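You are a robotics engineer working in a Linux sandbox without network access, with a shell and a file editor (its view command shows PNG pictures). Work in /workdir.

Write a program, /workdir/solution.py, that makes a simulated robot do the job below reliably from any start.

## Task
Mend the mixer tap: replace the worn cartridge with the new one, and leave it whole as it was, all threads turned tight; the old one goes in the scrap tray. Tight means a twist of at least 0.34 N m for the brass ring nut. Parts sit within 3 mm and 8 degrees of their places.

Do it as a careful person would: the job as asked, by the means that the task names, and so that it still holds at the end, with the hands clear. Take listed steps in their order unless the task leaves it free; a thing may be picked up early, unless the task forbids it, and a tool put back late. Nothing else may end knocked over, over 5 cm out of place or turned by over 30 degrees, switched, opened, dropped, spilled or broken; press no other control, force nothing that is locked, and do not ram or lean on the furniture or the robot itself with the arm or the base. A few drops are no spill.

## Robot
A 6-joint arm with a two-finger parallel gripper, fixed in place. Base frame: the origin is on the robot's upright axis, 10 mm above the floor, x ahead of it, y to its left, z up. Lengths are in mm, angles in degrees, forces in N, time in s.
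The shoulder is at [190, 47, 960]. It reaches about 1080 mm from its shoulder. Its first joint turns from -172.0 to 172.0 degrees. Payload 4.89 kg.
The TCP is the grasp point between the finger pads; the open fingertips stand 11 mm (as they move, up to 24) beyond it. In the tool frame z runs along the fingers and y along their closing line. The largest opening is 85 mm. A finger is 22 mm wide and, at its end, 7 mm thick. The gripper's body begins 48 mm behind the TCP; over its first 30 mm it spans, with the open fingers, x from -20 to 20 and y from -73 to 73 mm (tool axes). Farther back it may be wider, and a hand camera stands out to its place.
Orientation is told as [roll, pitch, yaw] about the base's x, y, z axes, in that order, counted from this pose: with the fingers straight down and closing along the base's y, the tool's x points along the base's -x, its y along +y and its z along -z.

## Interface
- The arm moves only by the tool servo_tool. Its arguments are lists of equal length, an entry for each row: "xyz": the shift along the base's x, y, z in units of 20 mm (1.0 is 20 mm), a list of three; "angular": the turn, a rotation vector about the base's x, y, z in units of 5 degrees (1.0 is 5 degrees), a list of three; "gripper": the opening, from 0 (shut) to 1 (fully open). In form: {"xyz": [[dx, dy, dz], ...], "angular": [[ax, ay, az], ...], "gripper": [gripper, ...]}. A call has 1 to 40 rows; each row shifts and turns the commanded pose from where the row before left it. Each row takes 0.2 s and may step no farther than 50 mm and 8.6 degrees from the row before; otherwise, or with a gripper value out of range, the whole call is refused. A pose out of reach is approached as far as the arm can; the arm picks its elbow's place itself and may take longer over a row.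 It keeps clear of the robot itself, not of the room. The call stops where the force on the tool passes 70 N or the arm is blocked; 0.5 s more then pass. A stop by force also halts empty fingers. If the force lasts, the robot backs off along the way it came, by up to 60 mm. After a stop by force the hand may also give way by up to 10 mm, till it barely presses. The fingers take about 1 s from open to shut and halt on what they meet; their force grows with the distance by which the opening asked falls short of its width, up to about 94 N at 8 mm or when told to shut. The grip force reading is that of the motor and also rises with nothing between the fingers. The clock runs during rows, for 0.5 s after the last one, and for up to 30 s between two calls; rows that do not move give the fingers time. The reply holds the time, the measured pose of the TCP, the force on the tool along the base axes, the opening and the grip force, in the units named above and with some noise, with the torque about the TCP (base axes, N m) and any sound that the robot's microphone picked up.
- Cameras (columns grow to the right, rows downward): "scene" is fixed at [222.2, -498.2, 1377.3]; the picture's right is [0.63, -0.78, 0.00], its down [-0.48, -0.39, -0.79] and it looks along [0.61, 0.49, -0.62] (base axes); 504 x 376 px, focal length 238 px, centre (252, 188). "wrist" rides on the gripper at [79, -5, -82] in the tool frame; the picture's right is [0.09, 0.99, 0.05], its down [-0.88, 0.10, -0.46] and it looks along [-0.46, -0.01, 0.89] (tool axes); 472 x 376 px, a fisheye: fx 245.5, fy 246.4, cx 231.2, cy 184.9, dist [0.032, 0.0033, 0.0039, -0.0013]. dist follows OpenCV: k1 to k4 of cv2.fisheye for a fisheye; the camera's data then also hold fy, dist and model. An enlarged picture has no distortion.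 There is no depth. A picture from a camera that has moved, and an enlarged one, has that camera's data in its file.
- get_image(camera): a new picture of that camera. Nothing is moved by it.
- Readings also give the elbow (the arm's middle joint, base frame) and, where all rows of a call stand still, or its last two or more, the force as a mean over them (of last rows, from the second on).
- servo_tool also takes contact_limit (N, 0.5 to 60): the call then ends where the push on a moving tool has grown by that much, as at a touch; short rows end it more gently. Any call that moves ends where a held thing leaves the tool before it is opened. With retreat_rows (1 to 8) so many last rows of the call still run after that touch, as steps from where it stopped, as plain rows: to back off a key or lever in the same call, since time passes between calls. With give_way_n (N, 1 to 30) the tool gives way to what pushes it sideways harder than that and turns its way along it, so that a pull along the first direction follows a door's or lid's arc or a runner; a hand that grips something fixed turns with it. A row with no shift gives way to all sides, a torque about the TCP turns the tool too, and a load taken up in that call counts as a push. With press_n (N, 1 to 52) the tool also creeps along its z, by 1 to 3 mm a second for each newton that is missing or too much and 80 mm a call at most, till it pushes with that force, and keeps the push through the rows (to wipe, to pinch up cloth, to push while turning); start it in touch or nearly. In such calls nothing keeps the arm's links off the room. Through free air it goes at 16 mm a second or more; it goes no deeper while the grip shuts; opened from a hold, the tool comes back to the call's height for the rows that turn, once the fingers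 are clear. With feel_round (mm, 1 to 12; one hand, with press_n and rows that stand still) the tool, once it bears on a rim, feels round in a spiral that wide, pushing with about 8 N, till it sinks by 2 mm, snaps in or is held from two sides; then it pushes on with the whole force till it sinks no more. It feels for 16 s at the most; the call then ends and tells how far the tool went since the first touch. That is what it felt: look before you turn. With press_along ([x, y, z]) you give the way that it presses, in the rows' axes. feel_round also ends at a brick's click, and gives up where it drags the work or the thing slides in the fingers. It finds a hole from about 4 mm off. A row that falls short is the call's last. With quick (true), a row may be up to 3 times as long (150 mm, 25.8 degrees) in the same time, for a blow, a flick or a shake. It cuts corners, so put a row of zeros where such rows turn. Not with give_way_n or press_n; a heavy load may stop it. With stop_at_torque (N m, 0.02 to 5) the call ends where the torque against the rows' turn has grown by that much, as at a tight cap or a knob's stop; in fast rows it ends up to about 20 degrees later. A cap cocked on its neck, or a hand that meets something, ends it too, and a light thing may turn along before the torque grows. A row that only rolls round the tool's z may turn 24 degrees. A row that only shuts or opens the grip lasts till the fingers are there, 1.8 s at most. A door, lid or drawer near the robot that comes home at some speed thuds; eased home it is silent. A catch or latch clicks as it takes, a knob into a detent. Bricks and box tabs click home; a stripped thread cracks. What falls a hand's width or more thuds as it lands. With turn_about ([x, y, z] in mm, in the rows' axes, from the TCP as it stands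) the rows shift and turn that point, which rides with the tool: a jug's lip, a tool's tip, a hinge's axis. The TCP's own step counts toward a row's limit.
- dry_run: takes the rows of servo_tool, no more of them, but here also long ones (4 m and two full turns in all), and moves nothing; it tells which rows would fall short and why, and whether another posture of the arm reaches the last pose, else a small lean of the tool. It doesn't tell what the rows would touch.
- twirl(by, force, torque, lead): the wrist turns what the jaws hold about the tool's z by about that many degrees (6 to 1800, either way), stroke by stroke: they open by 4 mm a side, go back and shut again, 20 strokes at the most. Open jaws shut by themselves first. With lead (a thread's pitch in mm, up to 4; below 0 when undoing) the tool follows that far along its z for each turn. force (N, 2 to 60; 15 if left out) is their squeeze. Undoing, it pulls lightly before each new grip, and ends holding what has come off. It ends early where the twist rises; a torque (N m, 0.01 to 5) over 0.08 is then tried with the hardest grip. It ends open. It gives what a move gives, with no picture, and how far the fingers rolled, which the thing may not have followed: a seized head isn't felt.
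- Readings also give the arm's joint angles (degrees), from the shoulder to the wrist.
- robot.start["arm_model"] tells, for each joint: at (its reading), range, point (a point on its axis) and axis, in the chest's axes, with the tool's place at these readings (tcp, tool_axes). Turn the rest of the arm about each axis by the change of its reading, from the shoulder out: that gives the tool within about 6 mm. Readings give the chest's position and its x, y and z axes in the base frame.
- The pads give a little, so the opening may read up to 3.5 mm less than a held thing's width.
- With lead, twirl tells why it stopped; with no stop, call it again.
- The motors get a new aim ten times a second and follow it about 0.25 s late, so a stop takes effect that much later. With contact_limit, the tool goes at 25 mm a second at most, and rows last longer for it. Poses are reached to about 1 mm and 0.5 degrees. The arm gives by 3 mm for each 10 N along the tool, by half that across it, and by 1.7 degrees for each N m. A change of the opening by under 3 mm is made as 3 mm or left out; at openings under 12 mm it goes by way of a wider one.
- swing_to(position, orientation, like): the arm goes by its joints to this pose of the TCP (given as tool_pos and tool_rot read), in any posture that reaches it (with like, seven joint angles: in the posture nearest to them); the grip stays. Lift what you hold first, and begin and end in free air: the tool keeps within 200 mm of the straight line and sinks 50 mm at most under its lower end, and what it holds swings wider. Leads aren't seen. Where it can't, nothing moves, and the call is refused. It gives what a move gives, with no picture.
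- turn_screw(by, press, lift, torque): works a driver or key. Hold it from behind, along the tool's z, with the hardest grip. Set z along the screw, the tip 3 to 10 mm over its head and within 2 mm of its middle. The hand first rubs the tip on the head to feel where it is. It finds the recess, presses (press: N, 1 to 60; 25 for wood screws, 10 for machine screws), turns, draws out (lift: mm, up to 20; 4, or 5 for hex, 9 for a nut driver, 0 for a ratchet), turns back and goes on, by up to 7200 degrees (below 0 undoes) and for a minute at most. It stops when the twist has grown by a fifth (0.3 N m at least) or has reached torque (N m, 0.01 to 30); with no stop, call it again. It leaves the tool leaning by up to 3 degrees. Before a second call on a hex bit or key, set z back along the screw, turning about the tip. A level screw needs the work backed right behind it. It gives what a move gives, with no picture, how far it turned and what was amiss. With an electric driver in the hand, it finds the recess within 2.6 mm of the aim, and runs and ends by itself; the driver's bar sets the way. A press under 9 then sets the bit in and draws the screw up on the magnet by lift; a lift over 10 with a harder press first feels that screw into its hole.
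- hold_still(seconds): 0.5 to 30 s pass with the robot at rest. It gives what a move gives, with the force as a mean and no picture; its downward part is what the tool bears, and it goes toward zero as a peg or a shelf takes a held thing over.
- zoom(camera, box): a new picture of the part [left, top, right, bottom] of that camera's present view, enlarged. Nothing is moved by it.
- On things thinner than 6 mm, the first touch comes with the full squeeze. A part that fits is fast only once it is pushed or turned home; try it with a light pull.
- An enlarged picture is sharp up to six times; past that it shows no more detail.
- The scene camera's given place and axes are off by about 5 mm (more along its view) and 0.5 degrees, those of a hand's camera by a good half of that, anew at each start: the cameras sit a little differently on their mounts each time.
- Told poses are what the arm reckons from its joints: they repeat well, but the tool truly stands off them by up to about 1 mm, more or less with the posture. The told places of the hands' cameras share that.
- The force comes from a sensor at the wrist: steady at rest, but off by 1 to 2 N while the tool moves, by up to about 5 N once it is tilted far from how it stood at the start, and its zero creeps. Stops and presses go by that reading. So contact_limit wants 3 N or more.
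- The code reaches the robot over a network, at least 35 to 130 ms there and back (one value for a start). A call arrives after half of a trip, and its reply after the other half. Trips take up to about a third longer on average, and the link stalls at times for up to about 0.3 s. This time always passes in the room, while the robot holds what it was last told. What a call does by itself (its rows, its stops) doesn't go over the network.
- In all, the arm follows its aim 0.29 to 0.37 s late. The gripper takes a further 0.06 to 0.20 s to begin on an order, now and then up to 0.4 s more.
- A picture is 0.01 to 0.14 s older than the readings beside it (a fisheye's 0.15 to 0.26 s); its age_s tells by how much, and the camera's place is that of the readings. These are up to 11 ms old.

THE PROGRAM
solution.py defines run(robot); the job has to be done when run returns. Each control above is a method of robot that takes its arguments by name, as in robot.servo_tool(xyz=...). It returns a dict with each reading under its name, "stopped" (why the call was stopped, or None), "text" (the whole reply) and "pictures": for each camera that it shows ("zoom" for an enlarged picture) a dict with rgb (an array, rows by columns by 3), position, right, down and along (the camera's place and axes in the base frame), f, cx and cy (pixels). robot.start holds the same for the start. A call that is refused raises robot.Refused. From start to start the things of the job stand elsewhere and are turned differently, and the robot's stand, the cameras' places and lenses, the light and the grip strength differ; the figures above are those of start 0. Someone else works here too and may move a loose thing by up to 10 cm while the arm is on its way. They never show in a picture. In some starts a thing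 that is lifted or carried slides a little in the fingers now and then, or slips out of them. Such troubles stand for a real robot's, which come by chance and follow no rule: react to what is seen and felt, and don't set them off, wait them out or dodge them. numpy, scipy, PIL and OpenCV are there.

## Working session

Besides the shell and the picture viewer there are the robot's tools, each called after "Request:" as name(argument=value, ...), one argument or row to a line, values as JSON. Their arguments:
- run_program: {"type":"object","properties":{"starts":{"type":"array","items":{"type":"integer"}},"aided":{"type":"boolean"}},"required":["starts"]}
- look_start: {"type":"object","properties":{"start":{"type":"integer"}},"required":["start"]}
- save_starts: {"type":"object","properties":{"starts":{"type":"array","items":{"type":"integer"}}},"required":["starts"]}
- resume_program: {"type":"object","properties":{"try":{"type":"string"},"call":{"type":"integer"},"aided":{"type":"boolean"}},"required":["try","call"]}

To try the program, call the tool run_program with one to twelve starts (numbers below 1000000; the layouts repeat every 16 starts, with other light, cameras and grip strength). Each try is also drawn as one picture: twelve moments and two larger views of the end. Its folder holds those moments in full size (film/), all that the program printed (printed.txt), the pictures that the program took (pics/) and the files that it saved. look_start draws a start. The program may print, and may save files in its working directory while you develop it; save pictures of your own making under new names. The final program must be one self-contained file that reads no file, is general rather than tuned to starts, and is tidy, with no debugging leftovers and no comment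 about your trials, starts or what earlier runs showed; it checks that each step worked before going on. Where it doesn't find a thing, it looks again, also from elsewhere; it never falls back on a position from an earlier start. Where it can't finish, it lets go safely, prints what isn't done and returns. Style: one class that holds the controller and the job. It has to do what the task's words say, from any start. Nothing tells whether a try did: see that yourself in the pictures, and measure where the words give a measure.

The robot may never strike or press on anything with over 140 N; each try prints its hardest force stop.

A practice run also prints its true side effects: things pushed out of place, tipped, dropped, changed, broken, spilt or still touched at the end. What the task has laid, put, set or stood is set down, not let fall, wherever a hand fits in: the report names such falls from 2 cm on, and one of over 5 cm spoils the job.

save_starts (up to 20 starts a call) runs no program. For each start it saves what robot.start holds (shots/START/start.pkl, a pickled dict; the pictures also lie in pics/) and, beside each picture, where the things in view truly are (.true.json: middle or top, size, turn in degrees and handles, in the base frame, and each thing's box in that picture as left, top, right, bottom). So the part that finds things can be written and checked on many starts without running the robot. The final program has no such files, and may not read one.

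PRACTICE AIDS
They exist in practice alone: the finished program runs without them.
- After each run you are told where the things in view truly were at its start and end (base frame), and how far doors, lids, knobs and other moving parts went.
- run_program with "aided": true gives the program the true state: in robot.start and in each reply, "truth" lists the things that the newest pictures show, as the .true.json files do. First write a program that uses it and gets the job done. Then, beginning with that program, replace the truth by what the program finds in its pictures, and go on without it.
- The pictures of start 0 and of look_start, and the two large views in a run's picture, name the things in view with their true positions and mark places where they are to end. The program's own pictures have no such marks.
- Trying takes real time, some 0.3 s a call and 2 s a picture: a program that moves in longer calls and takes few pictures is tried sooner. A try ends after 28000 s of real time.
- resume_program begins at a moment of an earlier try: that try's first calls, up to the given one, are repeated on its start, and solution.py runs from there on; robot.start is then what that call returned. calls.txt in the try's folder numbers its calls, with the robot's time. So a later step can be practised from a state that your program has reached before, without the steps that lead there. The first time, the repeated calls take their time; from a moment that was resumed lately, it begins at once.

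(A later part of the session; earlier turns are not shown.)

View /workdir/runs/038_start144/film.png

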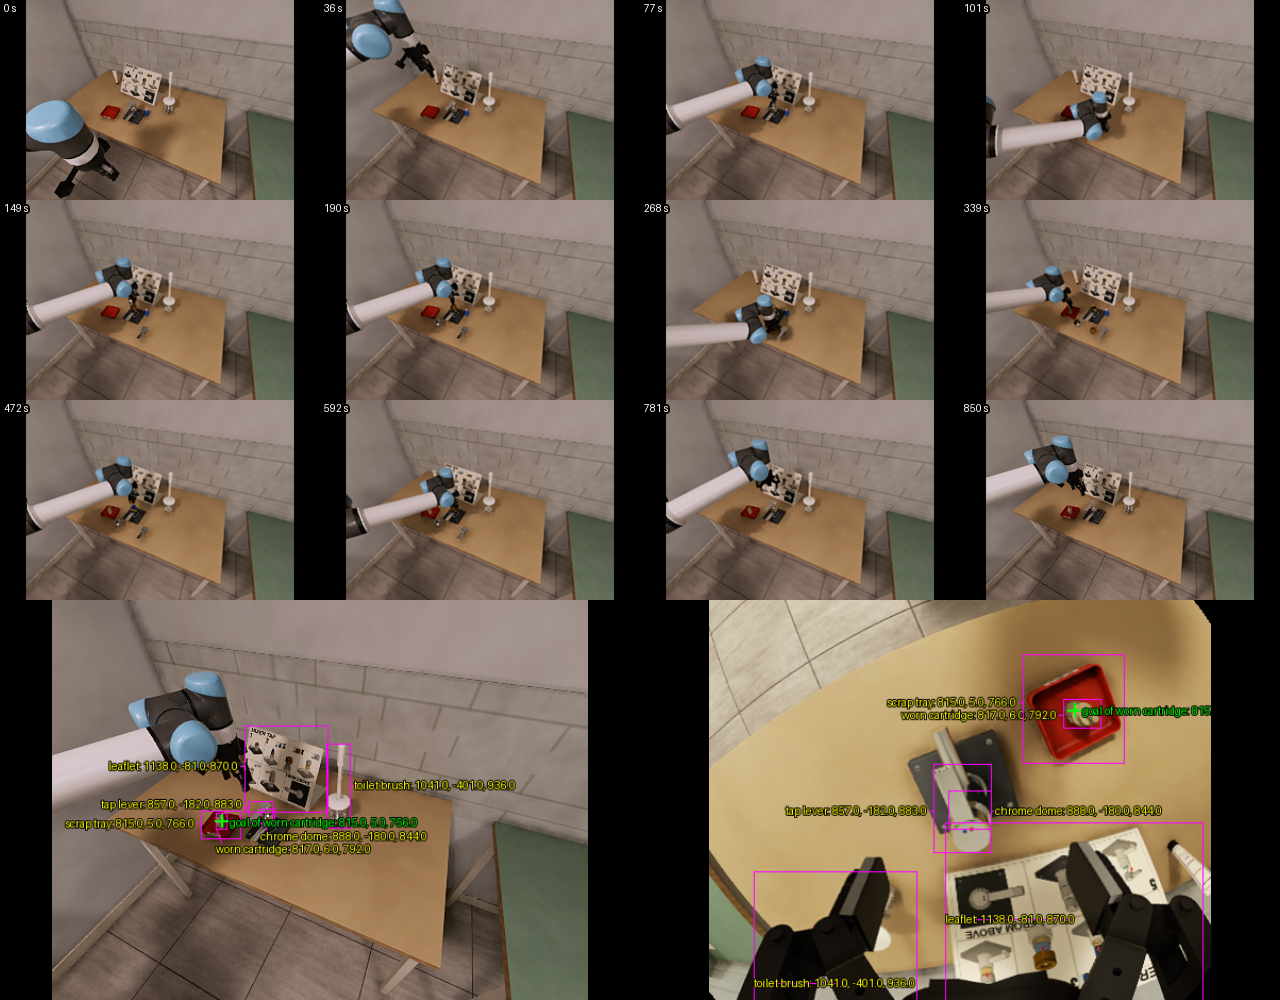

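View /workdir/runs/038_start371/film.png

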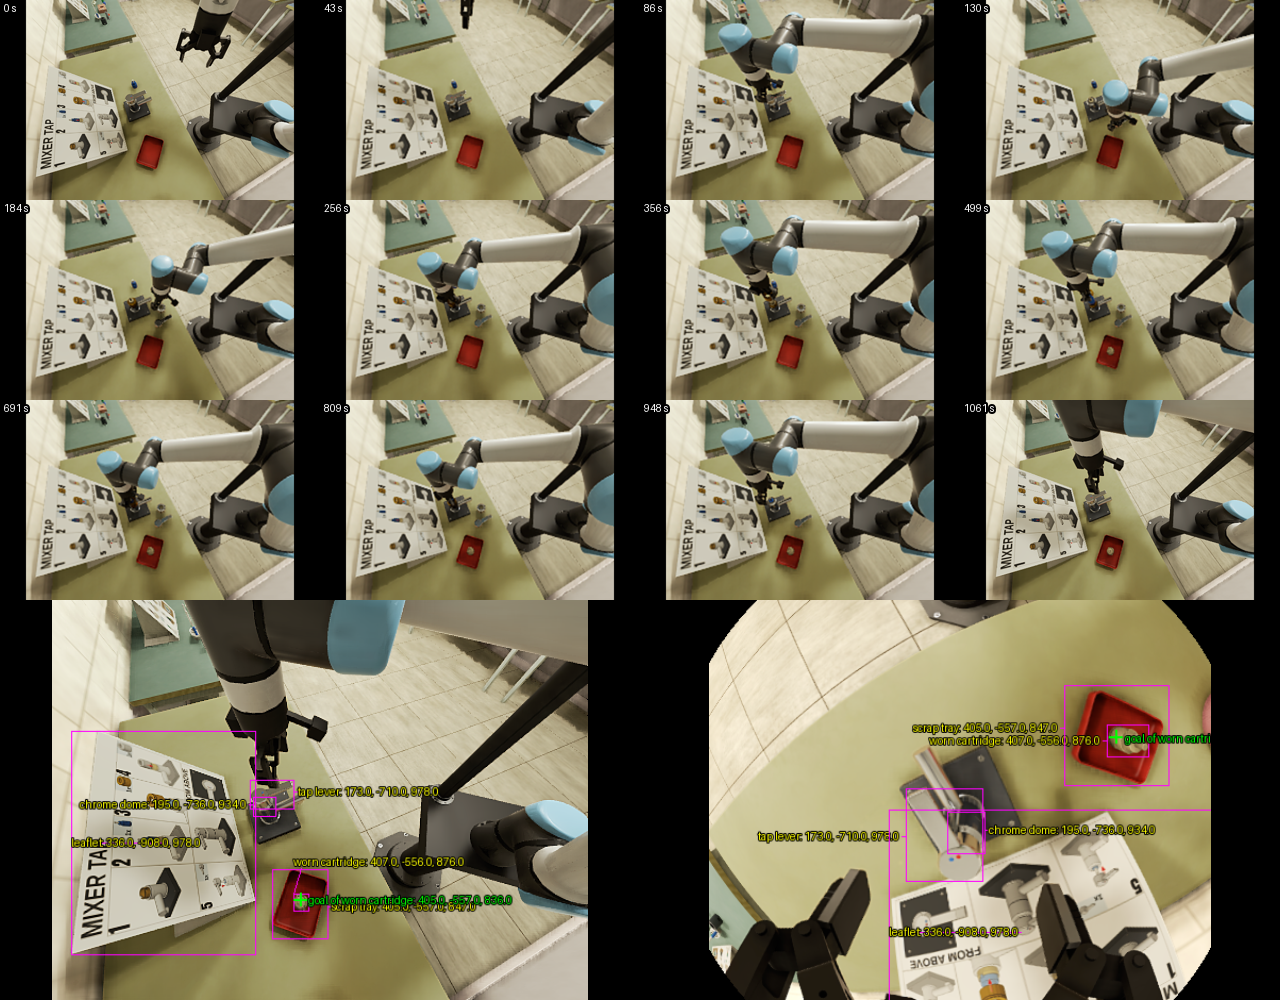

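```bash
cd /workdir; wc -l src/*; cat src/80_job.py
```

```text
  105 src/10_geometry.py
  107 src/20_shapes.py
   78 src/22_parts.py
   93 src/25_arm.py
  206 src/30_views.py
   93 src/35_tap.py
  114 src/40_table.py
  116 src/45_room.py
  198 src/50_find.py
  344 src/60_control.py
  335 src/70_handling.py
  269 src/80_job.py
 2058 total

    # Work at the tap

    def seating(self, room, part, grip, opening):
        """The cost and pose of the best way to hold a part, gripped so, in its seat."""
        poses = [self.pose_for(grip, self.seat_of(part, spin)) for spin in part.spins]
        costs = [self.shortfall(room, pose, self.hand(opening).points, 70 * UP) for pose in poses]
        costs[0] -= 30 * (part is self.dome)
        return min(costs), poses[int(np.argmin(costs))]

    def offer(self, part):
        """Puts an upright part on the tap and pushes it as far as it readily goes."""
        room = self.room([part], column=False)

        def plan():
            cost, pose = self.seating(room, part, self.grip, self.opening + 16)
            if cost == np.inf:
                raise Upset(f"the {part.name} sits too badly in the fingers")
            return pose

        self.pick_up(part, lambda *hold: min(500, self.seating(room, *hold)[0]))
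        tall = part is self.nut or part is self.dome
        goal = self.carry(plan, (74 if tall else 36) * self.tap.scale[2])
        if tall:
            wanted = carried(self.grip, frame(), goal)
            self.touch_down(shifted(goal, 46 * self.tap.scale[2] * UP))
            self.check_grip()
            goal = self.pose_for(self.grip, wanted)
            self.move(shifted(goal, 46 * self.tap.scale[2] * UP), pace=5)
            self.trim()
        self.zero_force()
        self.touch_down(shifted(goal, 6 * UP), 4)
        self.push(10, goal.p[2] - 3)
        if self.pose().p[2] - goal.p[2] < part.fit and part is not self.nut and "snap" not in self.heard:
            self.set_fingers(0)
            self.push(self.FIRM, goal.p[2] - 3)
        if part is self.new:
            self.find_slots(goal.p[2])
        self.ease()
        self.let_go()

    def zero_force(self):
        self.drive([], still=3)
        self.tare, self.heard = self.tare + self.force(), ""

    def find_slots(self, home):
        """Turns the new cartridge a little either way while its lugs stand on the rim beside their slots."""
        spun = 0
        for spin in (4, -4, 9, -9):
            if not 2.5 < self.pose().p[2] - home < 8:
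                break
            self.ease()
            self.move(carried(self.aim, self.tap, changed(self.tap, R=euler(spin - spun) @ self.tap.R)), pace=2)
            spun = spin
            self.push(self.FIRM, home - 3)

    def stroke(self, grasp):
        """The ends of the widest turn that the hand has room for at a grasp on the tap."""
        room, rolls = self.room([self.nut], column=False), np.arange(-155, 156, 10)
        poses = [pose_from(self.arm, grasp.p, -UP, roll) for roll in rolls]
        gaps = np.array([clearance(room, self.arm, pose, self.hand(grasp.width + 12).points) for pose in poses])
        for margin in (18, 12, 6):
            labels, count = ndimage.label(gaps >= margin)
            run = rolls[labels == 1 + np.bincount(labels, minlength=2)[1:].argmax()]
            if len(run) > 5:
                return run[0], run[-1]
        raise Failure("there is no room to turn the ring nut")

    def roll_to(self, roll, rise=0.0, pace=20, **options):
        """Turns the hand about its own axis to an angle of the last joint."""
        start, angle = self.aim, roll - roll_of(self.arm, self.aim)
        shares = np.linspace(0, 1, int(abs(angle) / pace) + 2)[1:]
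        return self.drive([frame(start.p + t * rise * UP, start.R @ euler(t * angle)) for t in shares], **options)

    def reach_nut(self, end):
        """Brings the open fingers round the ring nut at end 0 or 1 of their stroke. Gives its width and both ends."""
        place = changed(self.seat_of(self.nut), p=at_height(self.tap.p, self.nut.place.p[2]))
        grasp = next(grasps(self.nut, place, (0,)))
        ends = self.stroke(grasp)
        pose = pose_from(self.arm, grasp.p, -UP, ends[end])
        self.opening = grasp.width + 12
        self.travel(shifted(pose, 45 * UP))
        self.trim()
        self.zero_force()
        if self.touch_down(pose, 6) > 4:
            raise Upset("the fingers met something at the ring nut")
        return grasp.width, ends

    def unscrew(self):
        """Undoes the ring nut, with a light pull after each stroke and a harder grip if it stays, and lifts it off."""
        width, (left, right) = self.reach_nut(1)
        gain = self.THREAD * (right - left) / 360
        for done in range(0, 3400, right - left):
            self.set_fingers(width - 5 if done < 1600 else 0)
            self.move(shifted(self.aim, 1.5 * UP), still=0)
            self.roll_to(left, gain)
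            self.nut.place = shifted(self.nut.place, gain * UP)
            self.move(shifted(self.aim, 5 * UP))
            if self.force()[2] > -3.5:
                self.nut.place = shifted(self.nut.place, 6 * UP)
                self.take_hold(self.nut, width)
                self.draw_off(self.nut, width)
                self.check_grip()
                return
            self.move(shifted(self.aim, -6.5 * UP), still=0)
            self.set_fingers(width + 12)
            self.roll_to(right, still=0)
        raise Upset("the ring nut doesn't come off")

    def tighten(self, width, roll):
        """Twists the ring nut as hard as the pads hold. Gives whether one of the torques that make it tight came."""
        for torque in self.TORQUES:
            self.roll_to(roll)
            self.note(self.robot.twirl(by=40, force=40, torque=torque, lead=self.THREAD))
            tight, self.aim = "torque asked for" in self.reading["text"], self.pose()
            self.set_fingers(width + 12)
            if tight:
                return True
        return False

    def screw_on(self):
        """Runs the ring nut down its thread and tightens it. Gives whether it is tight."""
        width, (left, right) = self.reach_nut(0)
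        gain, tight = self.THREAD * (right - left) / 360, False
        for _ in range(0, 2400, right - left):
            self.set_fingers(width - 4)
            self.move(shifted(self.aim, -1.5 * UP), still=0)
            snug = self.roll_to(right, -gain, pace=8, stop_at_torque=0.2)
            self.set_fingers(width + 12)
            tight = snug and self.tighten(width, (left + right) / 2 - 20)
            if tight:
                break
            self.roll_to(left, 0 if snug else 1.5)
        else:
            tight = self.tighten(width, (left + right) / 2 - 20)
        self.move(drawn_back(self.aim, 45), pace=10)
        return tight

    def press_on(self, part):
        """Presses a part down with the fingertips. Gives whether it snapped in or withstood the whole push."""
        self.set_fingers(28 * self.tap.scale[0] if part is self.dome else 0)
        top = at_height(self.tap.p, to_world(part.place, part.height * UP)[2] + fingertip(self.opening))
        room = self.room([part], column=False)
        poses = [tool_pose(top, yaw) for yaw in range(0, 360, 15)]
        pose = min(poses, key=lambda p: self.shortfall(room, p, self.hand().points, 30 * UP))
        self.travel(shifted(pose, 32 * UP))
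        self.zero_force()
        self.touch_down(pose)
        self.push(self.FIRM, pose.p[2] - self.proud(part) - 5)
        home = "snap" in self.heard or self.force()[2] > self.FIRM
        self.ease()
        self.set_fingers(self.opening + 12)
        self.move(shifted(pose, 32 * UP), pace=8)
        return home

    # The steps

    def put_aside(self):
        """Brings the held part over an open place, unless it is still partly on the tap."""
        self.check_grip()
        if not self.on_tap(self.held) or self.overlap(self.held) < 0:
            self.travel(shifted(self.plan_rest(), 45 * UP))

    def lower(self):
        self.touch_down(changed(self.aim, p=at_height(self.aim.p, self.tap.p[2])), 4)

    def recover(self):
        """After an upset: lets things settle, lowers what is still held until it rests, and backs the hand off."""
        self.note(self.robot.hold_still(seconds=1.5))
        self.aim = self.pose()
        for action in (self.put_aside, self.lower):
            with suppress(Upset):
                if self.held and self.gripping():
                    action()
        if self.held:
            self.held.place, self.held = carried(self.grip, frame(), self.pose()), None
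        with suppress(Upset):
            self.set_fingers(self.reading["grip_width"] + 12)
            self.try_for(drawn_back(self.aim, 45))

    def persist(self, step, *arguments):
        """Repeats a step until it reports that it is done."""
        for _ in range(self.ATTEMPTS):
            try:
                if step(*arguments):
                    return
            except (Upset, self.robot.Refused) as upset:
                print(f"Trying again: {upset}")
                self.recover()
        raise Failure("it didn't work in several attempts")

    def stands_free(self, part):
        place = part.place
        return tilt_of(place) < 8 and place.p[2] < self.tap.p[2] + 8 and beyond_tray(self.tray, place.p) > 0

    def take_off(self, part):
        """One attempt at getting the lever, dome or ring nut to stand on the table."""
        self.find(part)
        if self.stands_free(part):
            return True
        if part is self.nut and self.proud(part) < part.fit:
            self.unscrew()
        else:
            self.pick_up(part, self.rest_cost)
        self.set_down()
        return False

    def scrap(self):
        """One attempt at getting the worn cartridge into the tray."""
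        self.find_tray()
        self.find(self.worn)
        points = points_of(self.worn)
        if beyond_tray(self.tray, points).max() < 0 and points[:, 2].min() < self.tap.p[2] + 10:
            return True
        self.pick_up(self.worn, lambda *hold: 0)
        self.set_down(in_tray=True)
        return False

    def proud(self, part):
        """How high a part stands over its seat; infinite if it isn't squarely on the tap."""
        seat = self.seat_of(part)
        askew = min(abs(wrap(heading(part.place.R[:, 0]) - heading(seat.R[:, 0]) - spin)) for spin in part.spins)
        if not self.on_tap(part) or tilt_of(part.place) > 8 or (part is self.lever and askew > 4):
            return np.inf
        return part.place.p[2] - seat.p[2]

    def put_on(self, part):
        """One attempt at getting a part home on the tap."""
        self.find(part)
        proud = self.proud(part)
        if proud < (2.8 if part.fast else 1.5 if part is self.new else -np.inf):
            return True
        if proud < part.fit and not part.fast:
            part.fast = self.screw_on() if part is self.nut else self.press_on(part)
        elif part is self.nut and part.fast and self.on_tap(part):
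            part.fast = False
            self.unscrew()
            self.set_down()
        elif tilt_of(part.place) > 25:
            self.pick_up(part, self.rest_cost)
            self.set_down()
        else:
            part.fast = False
            self.offer(part)
            part.fast = "snap" in self.heard
        return False

    def mend(self):
        covers = [self.lever, self.dome, self.nut]
        steps = [(f"taking off the {part.name}", self.take_off, part) for part in covers]
        steps.append(("scrapping the worn cartridge", self.scrap))
        steps += [(f"fitting the {part.name}", self.put_on, part) for part in [self.new] + covers[::-1]]
        steps.append(("the last look into the tray", self.scrap))
        try:
            self.get_bearings()
            while steps:
                self.persist(*steps[0][1:])
                steps.pop(0)
            print("The tap is mended.")
        except (Failure, Upset, self.robot.Refused) as trouble:
            print(f"Stopped: {trouble}. Not done: {', '.join(step[0] for step in steps)}.")
            self.recover()
        if self.chart:
            with suppress(Upset):
                self.go_over(self.tap.p - 80 * towards(self.bearing(self.tap.p)), 300)


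def run(robot):
    TapMender(robot).mend()
```

```bash
cd /workdir && cat src/70_handling.py
```

```text
    # Finding parts

    def ground_under(self, spot):
        if beyond_plate(self.tap, spot) < 0:
            return at_height(spot, to_world(self.tap, PLATE_TOP * UP)[2])
        return at_height(spot, self.tap.p[2] + TRAY_FLOOR * (beyond_tray(self.tray, spot) < 0))

    def believable(self, view, part, place, share=0.55):
        """Whether a fit is close all round, of the right colour, over the table and not inside anything else."""
        edges, others = to_world(place, part.shape.edges[:, :3]), self.screens(part)
        clash = any(inside(shape, to_local(other, edges), 5).mean() > 0.12 for shape, other in others)
        sunk = apart(middle_of(part, place), self.tap.p) < 25 and place.p[2] < self.seat_of(part).p[2] - 9
        return (place.share >= share and not clash and not sunk and self.chart.top[cells_of(self.chart, place.p)]
                and colour_fits(view, part, place, others)
                and weakest_share(view, part.shape, place, others) > share + 0.04)

    def recheck(self, part):
        """Measures a part anew from where the hand is. Gives whether it is still about where it was."""
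        view = self.look(points_of(part)[::9], 16)
        place = locate([view], part, [part.place], lattice(((2, 0, 0), 4), ((0, 2, 0), 4)), AT_REST, self.screens(part))
        if not self.believable(view, part, place):
            return False
        part.place = squared_up(part, with_lugs([view], place, self.screens(part)) if part is self.new else place)
        return True

    def search_round(self, views, part, spot, radius):
        """The best fit of a part that rests near a spot on that spot's level, any way up or leaning on something."""
        shifts, others = lattice(((3, 0, 0), int(radius / 3)), ((0, 3, 0), int(radius / 3))), self.screens(part)
        views, fits = [without_edges(view, others) for view in views], []
        spin = euler(heading(part.place.R[:, 0]) if part.place else 0)
        for turns, spread in ((stances(part), AT_REST), (LEANING, ANYHOW)):
            places = [resting(part, spin @ R, self.tap.scale, spot) for R in turns]
            fits.append(locate(views, part, places, shifts, spread, others, tries=6))
            if fits[-1].share > 0.7:
                return preferring(*fits)
        return self.search_askew(views, part, preferring(*fits))

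    def search_askew(self, views, part, place, start=None):
        """The fit given, or a clearly better one that leans another way near it or near a start."""
        start, leans = start or place, lattice(((13, 0, 0), 3), ((0, 13, 0), 3))
        middle = middle_of(part, start)
        places = [carried(start, frame(middle), frame(middle, turn(lean))) for lean in leans]
        shifts = lattice(((3, 0, 0), 4), ((0, 3, 0), 4), (6 * UP, 2))
        return preferring(place, locate(views, part, places, shifts, ANYHOW, self.screens(part), tries=6))

    def search_tap(self, views, part):
        """The best fit of a part that sits on the tap, home or not."""
        seats = [self.seat_of(part, spin) for spin in (range(0, 360, 6) if part is self.lever else (0,))]
        shifts = lattice(((3, 0, 0), 2), ((0, 3, 0), 2), (3 * UP, 6)) + 15 * UP
        place = locate(views, part, seats, shifts, ON_TAP, self.screens(part))
        return place if place.share > 0.7 else self.search_askew(views, part, place)

    def inspect(self, part):
        """Measures a part from two sides, near where it is thought to be. Gives whether it is there."""
        views, middle = [], middle_of(part)
        for turned_by in (70, -20):
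            if not self.go_over(middle, 80, turned_by, part):
                return False
            views.append(self.look(points_of(part)[::9], 28))
        if self.on_tap(part):
            place = self.search_tap(views, part)
        else:
            place = self.search_round(views, part, self.ground_under(middle), 24)
        if place.share < 0.7:
            place = self.search_askew(views, part, place, part.place)
        if part is self.new:
            place = with_lugs(views, place, self.screens(part))
        part.place = squared_up(part, place) if self.believable(views[-1], part, place, 0.5) else None
        return part.place is not None

    def guesses(self, part):
        """Places where a missing part may be, as seen from here, the likeliest first."""
        found, glance = [], self.glance()
        spots = strangers(glance, self.room([part]))[:4] + [(self.tap.p, 70), (self.tray.p, 45)]
        if part is self.new and self.spot_new([glance]) is not None:
            spots.insert(0, (part.place.p, 45))
        mouth = to_world(self.tap, (MOUTH - 4) * UP)
        for spot, radius in [(self.ground_under(spot), min(radius, 75)) for spot, radius in spots] + [(mouth, 21)]:
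            view = self.look(spot + 35 * UP, radius + 50)
            places = [self.search_round([view], part, spot, radius)]
            if spot is mouth:
                places.append(self.search_tap([view], part))
            found += [place for place in places if self.believable(view, part, place, 0.42)]
            if any(place.share > 0.7 for place in found):
                break
        return sorted(found, key=lambda place: -place.score)[:2]

    def find(self, part):
        """Finds a part: where it was last, and failing that from several places over the table."""
        self.set_fingers(self.WIDE)
        last = at_height(middle_of(part) if part.place else self.tap.p, self.tap.p[2])
        if part.place and self.inspect(part):
            return
        ways = euler(self.bearing(self.tap.p))
        stands = [(last, 190, 0), (last, 230, 120), (last, 230, -120)]
        stands += [(self.tap.p + ways @ (-40, aside, 0), 300, 0) for aside in (0, -200, 200, -380, 380)]
        for stand in stands:
            for guess in self.guesses(part) if self.go_over(*stand) else ():
                part.place = guess
                if self.inspect(part):
                    return
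        raise Failure(f"the {part.name} wasn't found")

    def find_tray(self):
        """Measures the tray anew, since it is loose too."""
        self.set_fingers(self.WIDE)
        for rise, turned_by in ((170, 0), (280, 60), (280, -60)):
            self.go_over(self.tray.p, rise, turned_by)
            for tray in trays_in([self.glance()], level_grid(self.tray.p, 220, 3))[:1]:
                if np.abs(np.sort(tray.scale) - np.sort(self.tray.scale)).max() < 9:
                    self.tray = tray if apart(tray.p, self.tray.p) > 7 else self.tray
                    return

    # Picking up and setting down

    def pose_for(self, grip, place):
        """The tool's pose at which a part, held so, has that frame."""
        return carried(frame(), grip, place)

    def shortfall(self, room, pose, points, rise):
        """A cost for poor clearance at a pose and above it; infinite if the arm can't be there."""
        poses = [pose, shifted(pose, rise)]
        if not all(reachable(self.arm, p, 3) for p in poses):
            return np.inf
        gap = min(clearance(room, self.arm, p, points) for p in poses)
        return np.inf if gap < 3 else max(0, 26 - gap) ** 2 / 4 + abs(roll_of(self.arm, pose)) / 20

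    def rest_cost(self, part, grip, opening):
        return min([np.inf] + [way[0] for way in ways_to_rest(part, grip, self.hand(opening))])

    def ranked_grasps(self, part, place, use):
        """The grasps of a part, the best first. use(part, grip, opening) gives the cost of what is to follow."""
        ranked = []
        for grasp in grasps(part, place):
            grip, opening = carried(place, grasp, frame()), grasp.width + 12
            if grasp.cost < np.inf and not inside(self.hand(opening), to_world(grip, part.points[::6])).any():
                ranked.append(changed(grasp, cost=grasp.cost + use(part, grip, opening)))
        return sorted(ranked, key=lambda grasp: grasp.cost)

    def choose_grasp(self, part, use):
        """The best grasp of a part that there is room for, if any, and the opening to come with."""
        on_tap = self.on_tap(part)
        room = self.room([part], 0 if on_tap else points_of(part)[:, 2].min() - self.tap.p[2], column=not on_tap)
        least, best = np.inf, None
        for grasp, (spare, narrow) in itertools.product(self.ranked_grasps(part, part.place, use), ((16, 0), (7, 25))):
            if grasp.cost < least:
                opening = min(self.WIDE, grasp.width + spare)
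                cost = grasp.cost + narrow + self.shortfall(room, grasp, self.hand(opening).points, -45 * grasp.R[:, 2])
                if cost < least:
                    least, best = cost, (grasp, opening)
        return best

    def plan_drag(self, part):
        """A pose in which the shut fingertips bear on top of a part, and a shift that draws it toward open table."""
        points, middle, hand = points_of(part), middle_of(part), self.hand(2).points
        room = self.room([part], points[:, 2].min() - self.tap.p[2])

        def merit(way):
            open_way = sum(np.minimum(distances(room, points + s * way), 12).mean() for s in (8, 16, 24))
            end = middle + 24 * way
            return (8 * open_way + distances(room, end + 110 * UP) - max(apart(end, self.arm.root), 780) / 2
                    + min(room.inset[cells_of(room, end)], 70))

        way = max((towards(angle) for angle in range(0, 360, 10)), key=merit)
        tops = [p for p in points[::7]
                if p[2] > points[np.linalg.norm((points - p)[:, :2], axis=1) < 13, 2].max() - 1.5]
        options = []
        for top, yaw, pitch in itertools.product(tops[::1 + len(tops) // 8], range(0, 360, 30), (0, 15, -15, 35, -35)):
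            pose = tool_pose(top, yaw, pitch)
            lowest = to_world(pose, np.array([11 * np.sign(-pose.R[2, 0].round(2)), 0, fingertip(0)]))
            pose = shifted(pose, top - lowest)
            cost = self.shortfall(room, pose, hand, 24 * way + 10 * UP) + 2 * abs(pitch) + apart(top, middle)
            options.append((cost, len(options), pose))
        if not options or min(options)[0] == np.inf or self.on_tap(part):
            raise Upset(f"there is no room to get at the {part.name}")
        return min(options)[2], 24 * way

    def drag_out(self, part):
        pose, shift = self.plan_drag(part)
        self.set_fingers(2)
        self.travel(within_reach(self.arm, shifted(pose, 20 * UP)))
        self.zero_force()
        self.move(shifted(pose, 4 * UP), pace=5)
        self.push(2, pose.p[2] - 6)
        self.move(shifted(self.aim, shift), pace=2.5)
        self.move(within_reach(self.arm, shifted(self.aim, 20 * UP)), pace=5)

    def make_room(self, part):
        """Takes a neighbour away from a part that can't be grasped, or else drags the part out."""
        for other in self.placed(part):
            near = apart(middle_of(other), middle_of(part)) < 70 and not self.on_tap(other)
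            if near and self.inspect(other) and self.choose_grasp(other, self.rest_cost):
                self.pick_up(other, self.rest_cost)
                return self.set_down()
        return self.drag_out(part)

    def reach_for(self, part, use):
        """Brings the open fingers round a part, looking once more just before. Gives the grasp's width."""
        choice = self.choose_grasp(part, use)
        if not choice:
            self.make_room(part)
            raise Upset(f"the {part.name} was hemmed in")
        grasp, self.opening = choice
        approach = fingertip(self.opening) + 10 - to_local(grasp, points_of(part))[:, 2].min()
        self.travel(within_reach(self.arm, drawn_back(grasp, min(approach, 62))))
        before = middle_of(part)
        if not self.recheck(part):
            raise Upset(f"the {part.name} has been moved")
        if not self.on_tap(part):
            grasp = shifted(grasp, at_height(middle_of(part) - before, 0))
            self.move(shifted(self.aim, at_height(middle_of(part) - before, 0)))
        if self.touch_down(grasp, 6) > 5:
            raise Upset(f"the fingers met something at the {part.name}")
        return grasp.width

    def take_hold(self, part, width):
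        self.set_fingers(width - self.SQUEEZE)
        self.held, self.grip = part, carried(part.place, self.pose(), frame())

    def pick_up(self, part, use):
        """Lifts a part from the table, or draws it off the tap."""
        on_tap = self.on_tap(part)
        width = self.reach_for(part, use)
        self.take_hold(part, width)
        if on_tap:
            self.draw_off(part, width)
        else:
            self.move(within_reach(self.arm, shifted(self.aim, 14 * UP)), pace=5)
        self.check_grip()

    def overlap(self, part):
        """How far a part has to rise to be clear of the tap."""
        top = MOUTH if part.shape is CARTRIDGE else self.worn.seat + self.worn.height
        return to_world(self.tap, top * UP)[2] - part.place.p[2]

    def draw_off(self, part, width):
        start = self.aim
        self.set_fingers(self.opening if part is self.nut else 0)
        self.move(shifted(start, 28 * UP), pace=4)
        self.opening = width - self.SQUEEZE
        self.move(shifted(start, max(self.overlap(part) + 9, 30) * UP), pace=8)

    def search_fingers(self, view, part, axes):
        """The best fit of the held part: where it was or, if that fits poorly, slid and swung between the pads."""
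        (x, y, z), others, middle = axes.T, self.screens(part), frame(middle_of(part))
        shifts = lattice((2 * x, 2), (2 * y, 1), (2 * z, 2))
        place = locate([view], part, [part.place], shifts, IN_FINGERS, others, axes)
        if place.share >= 0.7:
            return place
        spins, swing = (range(-16, 17, 8), 91) if part is self.lever else ((0,), 175)
        places = [carried(changed(part.place, R=part.place.R @ euler(spin)), middle, changed(middle, R=turn(y * pitch)))
                  for pitch in range(-swing, swing + 1, 7) for spin in spins]
        slid = locate([view], part, places, lattice((2.5 * x, 9), (2.5 * z, 9)) + 12 * z, IN_FINGERS, others, axes, 6)
        return slid if slid.score > 1.12 * place.score else place

    def check_grip(self):
        """Measures how the held part sits in the fingers. Gives how far it has shifted since the last time."""
        part, tool = self.held, self.pose()
        part.place = carried(self.grip, frame(), tool)
        if not self.gripping():
            raise Upset(f"the {part.name} isn't in the fingers")
        place = self.search_fingers(self.look(points_of(part)[::9], 14 if part is self.lever else 28), part, tool.R)
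        if place.share < 0.4:
            raise Upset(f"the {part.name} isn't seen in the fingers")
        shift = np.linalg.norm(points_of(part, place) - points_of(part), axis=1).max()
        part.place, self.grip = place, carried(place, tool, frame())
        return shift

    def carry(self, plan, rise):
        """Takes the held part to a rise over plan(), planning anew if it slides on the way. Gives that pose."""
        for _ in range(4):
            goal = plan()
            self.travel(shifted(goal, rise * UP))
            wanted = carried(self.grip, frame(), goal)
            if self.check_grip() < 4:
                goal = self.pose_for(self.grip, wanted)
                self.move(shifted(goal, rise * UP))
                self.trim()
                return goal
        raise Upset(f"the {self.held.name} keeps sliding in the fingers")

    def free_spots(self, room):
        """Open places on the table for putting a part aside, the handiest first."""
        grid = room.grid
        away, out = np.linalg.norm(grid - self.tap.p, axis=2), np.linalg.norm((grid - self.arm.root)[..., :2], axis=2)
        cost = (away + 0.5 * np.linalg.norm(grid - self.aim.p, axis=2) + 6 * np.maximum(0, 80 - room.distances[0])
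                + 6 * np.maximum(0, 95 - room.inset) + 3 * np.maximum(0, abs(out - 680) - 130)
                + 4 * np.maximum(0, self.arm.root[0] + 40 - grid[..., 0]))
        for spot in self.shunned:
            cost += 900 * (np.linalg.norm((grid - spot)[..., :2], axis=2) < 80)
        return [grid[cell] for cell in peaks(-cost, 7, 12) if room.distances[0][cell] > 40 and room.inset[cell] > 45]

    def plan_rest(self, in_tray=False):
        """The tool's pose that rests the held part, as upright as can be, in the tray or on an open place.

        Where it can't be stood up at once, it is left so that there is room for the next grasp.
        """
        part, room, points = self.held, self.room(floor=TRAY_FLOOR), self.load(self.opening + 16)
        spots = [at_height(self.tray.p, self.tap.p[2] + TRAY_FLOOR)] if in_tray else self.free_spots(room)
        for _, stance, R in ways_to_rest(part, self.grip, self.hand(self.opening + 16)):
            lying = frame((0, 0, 0), R @ self.grip.R, self.tap.scale)
            sequel = self.ranked_grasps(part, lying, self.rest_cost)[:1] if stance and not in_tray else []
            options = [(np.inf,)]
            for (rank, spot), yaw in itertools.product(enumerate(spots), range(0, 360, 15)):
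                place = resting(part, euler(yaw) @ lying.R, self.tap.scale, spot)
                pose = self.pose_for(self.grip, place)
                pose = shifted(pose, max(0, spot[2] - to_world(pose, points)[:, 2].min()) * UP)
                cost = 8 * rank + length(turn_between(self.aim, pose)) / 10
                cost += self.shortfall(room, pose, points, 50 * UP)
                for grasp in sequel:
                    cost += min(300, self.shortfall(room, carried(grasp, lying, place), self.hand().points, 50 * UP))
                if in_tray or room.inset[cells_of(room, points_of(part, place))].min() > 12:
                    options.append((cost, len(options), pose))
            if min(options)[0] < np.inf:
                return min(options)[2]
        raise Upset(f"there is no room to set the {part.name} down")

    def set_down(self, in_tray=False):
        goal = self.carry(lambda: self.plan_rest(in_tray), 40 if in_tray else 16)
        short = self.touch_down(shifted(goal, -9 * UP), 4)
        if not 1.5 < short < 24:
            self.shunned.append(goal.p)
            self.move(shifted(self.aim, 20 * UP), pace=8)
            raise Upset(f"the {self.held.name} didn't come to rest where it should")
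        self.let_go()

    def let_go(self):
        """Opens the fingers and draws them back past the part."""
        part, width = self.held, self.reading["grip_width"]
        part.place, self.held = carried(self.grip, frame(), self.pose()), None
        self.set_fingers(width + 7)
        self.set_fingers(width + 15)
        back = fingertip(self.opening) + 8 - to_world(self.grip, part.points)[:, 2].min()
        self.move(within_reach(self.arm, drawn_back(self.aim, min(back, 60))), pace=8)
```

```bash
cd /workdir && cat src/22_parts.py src/50_find.py; sed -n 1,60p src/60_control.py
```

```text
# The tap's parts at their nominal size. Origin: the middle of the underside; z: up the tap's axis;
# x: away from the spout. Their true width and height scales are measured in the survey.

def lathe_part(outer, inner=None, marks=(), solids=(), edges=()):
    rims = [ring(r, z, n=int(14 + 1.4 * r)) for r, z in [*outer, *marks]]
    return make_shape([turned(outer, inner), *solids], [*rims, *edges])


def cartridge_shape(sides):
    lugs = [box_corners((-2.95, 2.95), (side * 16.6, side * 19.2), (20.6, 26.4)) for side in sides]
    return lathe_part([(15.6, 0), (16.8, 1.3), (16.8, 34.5), (16.1, 35.3), (11.9, 35.31), (11.9, 50.5),
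                       (11.15, 51.3), (4.8, 51.31), (4.8, 70.25), (3.6, 71.4)],
                      marks=[(16.9, 4.2), (16.9, 6.2)], solids=[convex(lug) for lug in lugs],
                      edges=[e for lug in lugs for e in box_edges(lug, (3, 1, 3))])


def lever_shape():
    arm = np.array([(x, y, z) for x, zs in ((-83.8, (25.4, 31.7)), (-19, (16, 26))) for y in (-9.7, 9.7) for z in zs])
    dots = [ring(2.2, 27.45, -9.6, y, 10) for y in (-3.83, 3.83)]
    return lathe_part([(22, 0), (22, 24.1), (19.6, 27.4)], [(5.3, 0), (5.3, 20), (-1, 20.1)], marks=[(5.3, 0)],
                      solids=[convex(arm)], edges=dots + box_edges(arm, (14, 5, 0)))


def body_shape():
    plate = box_corners(PLATE[0], PLATE[1], (0, PLATE_TOP))
    along_spout = frame((0, 0, 43.2), euler(0, -81.65))
    nose = ring(11.9, 108.5, n=20)
    nose = np.hstack([to_world(along_spout, nose[:, :3]), nose[:, 3:] @ along_spout.R.T])
    column = turned([(28.7, PLATE_TOP), (28.7, 20.7), (25.5, 20.71), (25.5, 72.6), (19.2, 72.61), (19.2, MOUTH)],
                    [(-1, 62.5), (17.4, 62.6), (17.4, MOUTH)])
    screws = [ring(4, 18, x, y, 14) for x in (-59.5, 45) for y in (-54.5, 54.5)]
    rims = [ring(28.7, 20.7), ring(25.5, 72.6), ring(19.2, MOUTH), nose]
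    return make_shape([convex(plate), column, turned([(11.9, 24), (11.9, 108.5)], place=along_spout)],
                      box_edges(plate, (16, 16, 0)) + screws + rims)


def stacked(layers):
    solids, edges = [], []
    for shape, z in layers:
        edges.append(shape.edges + [0, 0, z, 0, 0, 0])
        solids += [convex(s.corners + z * UP) if s.planes is not None else
                   changed(s, place=changed(s.place, p=s.place.p + z * UP)) for s in shape.solids]
    return make_shape(solids, edges)


PLATE = ((-71.5, 56.8), (-66.6, 66.6))
PLATE_TOP = 17.0
MOUTH = 88.0
PLATE_MIDDLE = np.array([np.mean(PLATE[0]), 0, PLATE_TOP])
BODY = body_shape()
BODY_POINTS = surface(BODY, 3)
LEVER = lever_shape()
CARTRIDGE = cartridge_shape((-1, 1))
BARREL = cartridge_shape(())
LUGS = make_shape(CARTRIDGE.solids, [e for lug in CARTRIDGE.solids[1:] for e in box_edges(lug.corners, (4, 2, 4))])
DOME = lathe_part([(25.4, 0), (25.4, 33), (20.2, 38.3)], [(23.5, 0), (23.5, 32), (12.6, 32.01), (12.6, 38.3)],
                  marks=[(12.6, 38.3), (23.5, 0), (12.6, 32)])
NUT = lathe_part([(22.85, 0), (22.85, 21), (22.3, 25.4)], [(19.8, 0), (19.8, 21), (12.55, 21.01), (12.55, 25.4)],
                 marks=[(12.55, 25.4), (19.8, 0), (12.55, 21)])
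SEAT = {"cartridge": 63.0, "nut": 77.2, "dome": 72.8, "lever": 115.0}
WHOLE_TAP = stacked([(BODY, 0), (DOME, SEAT["dome"]), (LEVER, SEAT["lever"])])


def fingertip(opening):
    """How far the fingertips stand beyond the TCP; the linkage swings them forward as they shut."""
    return np.sqrt(57.15 ** 2 - (min(opening, 85) / 2 - 4.9) ** 2) - 32.4


@lru_cache(maxsize=None)
def hand_shape(opening):
    tip, y = fingertip(opening), opening / 2
    pad = ((y, tip), (y + 7.5, tip), (y + 13, tip - 22), (y + 13, tip - 39), (y, tip - 39))
    links = ((y + 1, tip - 39), (y + 14, tip - 38), (y + 33, tip - 46), (70, -85), (12, -85))
    solids = [convex([(x, side * a, b) for x in (-half, half) for a, b in profile])
              for profile, half in ((pad, 11), (links, 19)) for side in (-1, 1)]
    return make_shape(solids + [convex(np.vstack([ring(39, z, n=10)[:, :3] for z in (-64, -150)]))], [])


# ------------------------------------------------ finding and grasping parts

# Tints: the ranges of red and of blue over green, as 100 times the logarithm of the ratio.
CHROME = ((-20, 40), (-52, 16))
BRASS = ((8, 62), (-160, -33))
DULL = ((-8, 42), (-56, 0))
BLUE = ((-75, 4), (6, 90))


def section(radius, low, high, x=0.0, cost=0):
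    """A stretch by which a part can be gripped: on its axis, or flat-sided at x on the lever's arm."""
    return Record(radius=radius, low=low, middle=np.array([x, 0, (low + high) / 2]), cost=cost)


def make_part(name, shape, tint, seat, spins, sections, fit=8):
    """A loose part. It goes on the tap at any of the spins, and begins to bind that fit (mm) short of home."""
    height, points = shape.solids[0].outer[-1, 1], surface(shape, 3)
    return Record(name=name, shape=shape, tint=tint, seat=seat, spins=spins, sections=sections, fit=fit,
                  height=height, middle=UP * height / 2, points=points, hull=points[ConvexHull(points).vertices],
                  place=None, fast=False)


def make_parts():
    """The lever, the dome, the ring nut, the worn cartridge and the new one."""
    any_way = range(0, 360, 15)
    steps = [section(11.9, 35.3, 50.5), section(16.8, 0, 34.5), section(4.8, 51.3, 70, cost=200)]
    hub_and_arm = [section(22, 0, 24.1), section(9.7, 0, 50, -60, 500)]
    return [make_part("lever", LEVER, CHROME, SEAT["lever"], (0,), hub_and_arm),
            make_part("dome", DOME, CHROME, SEAT["dome"], any_way, [section(25.4, 4, 33)]),
            make_part("ring nut", NUT, BRASS, SEAT["nut"], any_way, [section(22.85, 0, 24)]),
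            make_part("worn cartridge", CARTRIDGE, DULL, SEAT["cartridge"], (0, 180), steps, 21),
            make_part("new cartridge", CARTRIDGE, BLUE, SEAT["cartridge"], (0, 180), steps, 21)]


def middle_of(part, place=None):
    return to_world(place or part.place, part.middle)


def points_of(part, place=None):
    return to_world(place or part.place, part.points)


def tilt_of(place):
    return between(place.R[:, 2], UP)


def stances(part):
    """The turns in which a part can rest on a level top."""
    yaws = range(0, 360, 15)
    if part.shape is LEVER:
        return [euler(yaw, *lean) for lean in ((0, 0), (2.4, 180), (-8.4, 90), (-8.4, -90)) for yaw in range(0, 360, 9)]
    return [euler(0), euler(0, 180)] + [euler(yaw, 90) for yaw in yaws]


LEANING = [euler(yaw, tilt) for tilt in (22, 44, 66, 112, 134, 156) for yaw in range(0, 360, 18)]


def resting(part, R, scale, spot):
    """The frame of a part that has its middle over a spot and its lowest point on the spot's level."""
    place = frame((0, 0, 0), R, scale)
    return shifted(place, spot - at_height(middle_of(part, place), to_world(place, part.points)[:, 2].min()))


AT_REST = (5, 5, 1.0, 1.0, 1.0, 6, 6)
ON_TAP = (2, 2, 5, 1.5, 1.5, 6, 6)
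ANYHOW = (6, 6, 6, 8, 8, 8, 6)
IN_FINGERS = (4, 1.0, 4, 0.7, 5, 0.7, 4)


def fit_part(views, part, place, spread, reaches, others, axes=np.eye(3)):
    """A part's frame, fitted by shifts and turns about the axes and by a spin about its own."""
    middle = middle_of(part, place)

    def nudged(x):
        R = turn(axes @ x[3:6])
        return changed(place, p=middle + R @ (place.p - middle) + axes @ x[:3], R=R @ place.R @ euler(x[6]))

    x, share, count = fit(lambda y: [(view, part.shape, nudged(y), others) for view in views], spread, reaches)
    return changed(nudged(x), share=share, score=share * count ** 0.25)


def squared_up(part, place):
    """The frame, made upright if it is so to within what a picture can tell."""
    if tilt_of(place) > 2.5:
        return place
    middle = frame(middle_of(part, place))
    return carried(place, middle, changed(middle, R=turn(unit(cross(place.R[:, 2], UP)) * tilt_of(place))))


def locate(views, part, places, shifts, spread, others, axes=np.eye(3), tries=4):
    """The best fit of a part, begun from the likeliest of some frames and shifts."""
    likely = search(views, part.shape, places, shifts, 1.6, others)[:tries]
    return max((fit_part(views, part, place, spread, (3.5, 2, 1.2, 1), others, axes) for place in likely),
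               key=lambda place: place.score)


def preferring(plain, *others):
    """The plainest of some fits, unless another is clearly better."""
    return max((plain, *others), key=lambda place: place.score * (1.15 if place is plain else 1))


def without_edges(view, things):
    """The view with the edges of some things, pairs of shape and frame, blanked out."""
    mask = usable(view).copy()
    for shape, place in things:
        edges = outline(view, shape, place)
        ends = [project(view, to_world(place, edges[:, :3] + way * edges[:, 3:])) for way in (-2.2, 2.2)]
        width = int(1 + min(magnification(view, place.p), 12))
        cv2.polylines(mask, list(np.rint(np.stack(ends, 1)).astype(np.int32)), False, 0, width)
    return changed(view, cache={"usable": mask})


def with_lugs(views, place, others):
    """A cartridge's frame, spun about its axis to where its lugs show."""
    spun = [changed(place, R=place.R @ euler(spin)) for spin in range(-90, 90, 2)]
    views = [without_edges(view, [(BARREL, place)]) for view in views]
    return changed(place, R=search(views, LUGS, spun, np.zeros((1, 3)), 0.5, others)[0].R)


def colour_fits(view, part, place, others):
    """Whether most of what shows of a placed part has the part's tint."""
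    points = points_of(part, place)[::3]
    pixels = project(view, points[~hidden(points, view.eye, others)])
    tints = chroma(sample(smoothed(view, 1.4), pixels[sample(usable(view), pixels, nearest=True) > 0]))
    low, high = np.transpose(part.tint)
    return ((low < tints) & (tints < high)).all(1).sum() > 0.5 * len(tints)


def strangers(view, room):
    """Where a view shows something on the table that the map lacks: the middle and radius of each."""
    open_cells = (room.inset > 8) & (room.distances[0] > 6)
    bare, seen = laid_flat(view, bare_table(view, room.grid[open_cells & (room.distances[0] > 25)][::11]), room.grid)
    strange = open_cells & seen & (bare == 0)
    points = room.grid[strange]
    rays = points[:, None] + unit(view.eye - points)[:, None] * np.arange(5, 330, 6.0)[:, None]
    strange[strange] = distances(room, rays).min(1) > 3
    labels, count = ndimage.label(ndimage.binary_opening(strange, disc(1)))
    blots = sorted((room.grid[labels == label + 1] for label in range(count)), key=len, reverse=True)
    return [(blot.mean(0), length(np.ptp(blot, axis=0)) / 2) for blot in blots if len(blot) * CELL ** 2 > 450]


def grasps(part, place, pitches=range(-170, 181, 10)):
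    """Poses in which the fingers close across a part's axis or, if it is squat and on its side, along it."""
    tilt, ground = tilt_of(place), points_of(part, place)[:, 2].min()
    for hold in part.sections[:1] if tilt < 35 and part.shape is CARTRIDGE else part.sections:
        floor = to_world(place, UP * hold.low)[2] - 1 if tilt < 35 and hold.low else ground
        first = 0 if tilt < 35 else heading(cross(place.R[:, 2], UP) @ place.R) - 90
        for spin, pitch in itertools.product((0, 180) if hold.middle[0] else first + np.arange(0, 360, 15), pitches):
            pose = frame(to_world(place, hold.middle), place.R @ euler(spin, pitch) @ FINGERS_DOWN)
            over_arm = part.shape is LEVER and abs(wrap(spin, 180)) > 32
            if pose.R[2, 2] < -0.45 and abs(pose.R[2, 1]) < 0.4 and (not over_arm or tilt > 150):
                yield deepest(pose, 2 * hold.radius * place.scale[0], floor + 15 * over_arm * place.scale[2], hold.cost)
    if part.shape is not CARTRIDGE and 55 < tilt < 125:
        for yaw, pitch in itertools.product((-90, 90), (0, -15, 15)):
            pose = tool_pose(middle_of(part, place) + 10 * UP, heading(place.R[:, 2]) + yaw, pitch)
            yield deepest(pose, part.height * place.scale[2], ground)


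def deepest(pose, width, floor, cost=0):
    """A grasp of that width, drawn back until the fingertips keep off the floor. Leaning adds to its cost."""
    tips = to_world(pose, box_corners((-11, 11), (-width / 2 - 7, width / 2 + 7), (fingertip(width),)))
    back, lean = max(0, floor + 2.5 - tips[:, 2].min()) / -pose.R[2, 2], between(pose.R[:, 2], -UP)
    cost += lean + lean ** 2 / 60 + 60 * abs(pose.R[2, 1]) if back < fingertip(width) + 1 else np.inf
    return changed(drawn_back(pose, back), width=width, cost=cost)


UPS = np.array([tool_pose(UP, 0, pitch, roll).R[2] for pitch in range(-60, 61, 3) for roll in range(-56, 57, 7)])


def ways_to_rest(part, grip, hand):
    """For each stance in which a part, held so, can be left on a level top: a cost, the stance and the tool's turn.

    The stances are 0 upright, 1 on its side, 2 upside down and 3 anyhow. A squat part settles from a fair lean.
    """
    ups = np.vstack([UPS, grip.R[:, 2]])
    tilts, leans = (np.degrees(np.arccos(np.clip(ups @ axis, -1, 1))) for axis in (grip.R[:, 2], -UP))
    falls = np.maximum(0, 1 + (to_world(grip, part.hull) @ ups.T).min(0) - (hand.hull @ ups.T).min(0))
    effort = np.where((leans < 61) & (falls < 15), leans ** 2 / 60 + 8 * falls, np.inf)
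    sidelong = abs(tilts - 90)
    if part.shape is LEVER:
        sidelong = abs(tilts - 81) / 2 + 20 * (abs(ups @ grip.R[:, 0]) > 0.3)
    stances = ((tilts, 3 if part.shape is CARTRIDGE else 36), (sidelong, 9), (180 - tilts, 12), (0 * tilts, 1))
    costs = [np.where(off < most, effort + 2 * off + 450 * k, np.inf) for k, (off, most) in enumerate(stances)]
    best = [(cost.min(), k, ups[cost.argmin()]) for k, cost in enumerate(costs) if cost.min() < np.inf]
    return [(cost, k, FINGERS_DOWN @ turn(unit(cross(up, -UP)) * between(up, -UP))) for cost, k, up in best]


def blue_spot(views, chart):
    """Where on the table something as blue as the new cartridge stands, if anywhere."""
    grid = level_grid(chart.grid.mean((0, 1)), 500, 3)
    votes = 0
    for z in (14, 28, 42):
        shown = [laid_flat(view, view.tone[..., 2] - view.tone[..., 0], grid + z * UP) for view in views]
        votes = votes + sum((blue > 25) & seen for blue, seen in shown) / (0.3 + sum(seen for _, seen in shown)) / 3
    votes = ndimage.gaussian_filter(votes, 3)
    return grid[peaks(votes, 9, 1)[0]] if votes.max() > 0.3 else None


# ------------------------------------------------------------------ the job

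class Upset(Exception):
    """A move didn't go as planned; its step can be tried again."""


class OutOfReach(Upset):
    """The arm fell short of a pose."""


class Failure(Exception):
    """The job can't be finished."""


class TapMender:
    """Takes the tap apart, changes its cartridge and puts it together again."""

    WIDE = 85.0
    SQUEEZE = 4.5
    ATTEMPTS = 16
    THREAD = 1.5
    TORQUES = (0.65, 0.55, 0.47, 0.41, 0.37)
    FIRM = 58

    def __init__(self, robot):
        self.robot = robot
        self.reading = robot.start
        self.arm = measure_arm(robot.start)
        self.home = self.aim = self.pose()
        self.opening = self.WIDE
        self.lens = make_view(robot.start["pictures"]["wrist"], self.aim, self.WIDE)
        self.eye = to_local(self.aim, self.lens.eye)
        self.mount = np.zeros(6)
        self.tare = np.zeros(3)
        self.heard = ""
        self.shunned = []
        self.tap = self.tray = self.chart = self.held = self.grip = None
        self.parts = make_parts()
        self.lever, self.dome, self.nut, self.worn, self.new = self.parts

    # Moving

    def pose(self):
        return tool_pose(self.reading["tool_pos"], *self.reading["tool_rot"][::-1])

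    def force(self):
        return np.array(self.reading.get("mean force") or self.reading["ft_force"]) - self.tare

    def hand(self, opening=None):
        return whole_hand(2 * round(min(opening or self.opening, self.WIDE) / 2), tuple(self.eye.round()))

    def note(self, reply):
        """Takes in a reply; gives why its call fell short, if it did."""
        self.reading = reply
        self.heard += "".join(row for row in reply["text"].splitlines() if "heard" in row)
        stop = reply["stopped"] or ("out of reach" if "out of reach" in reply["text"] else None)
        if stop:
            self.aim = self.pose()
```

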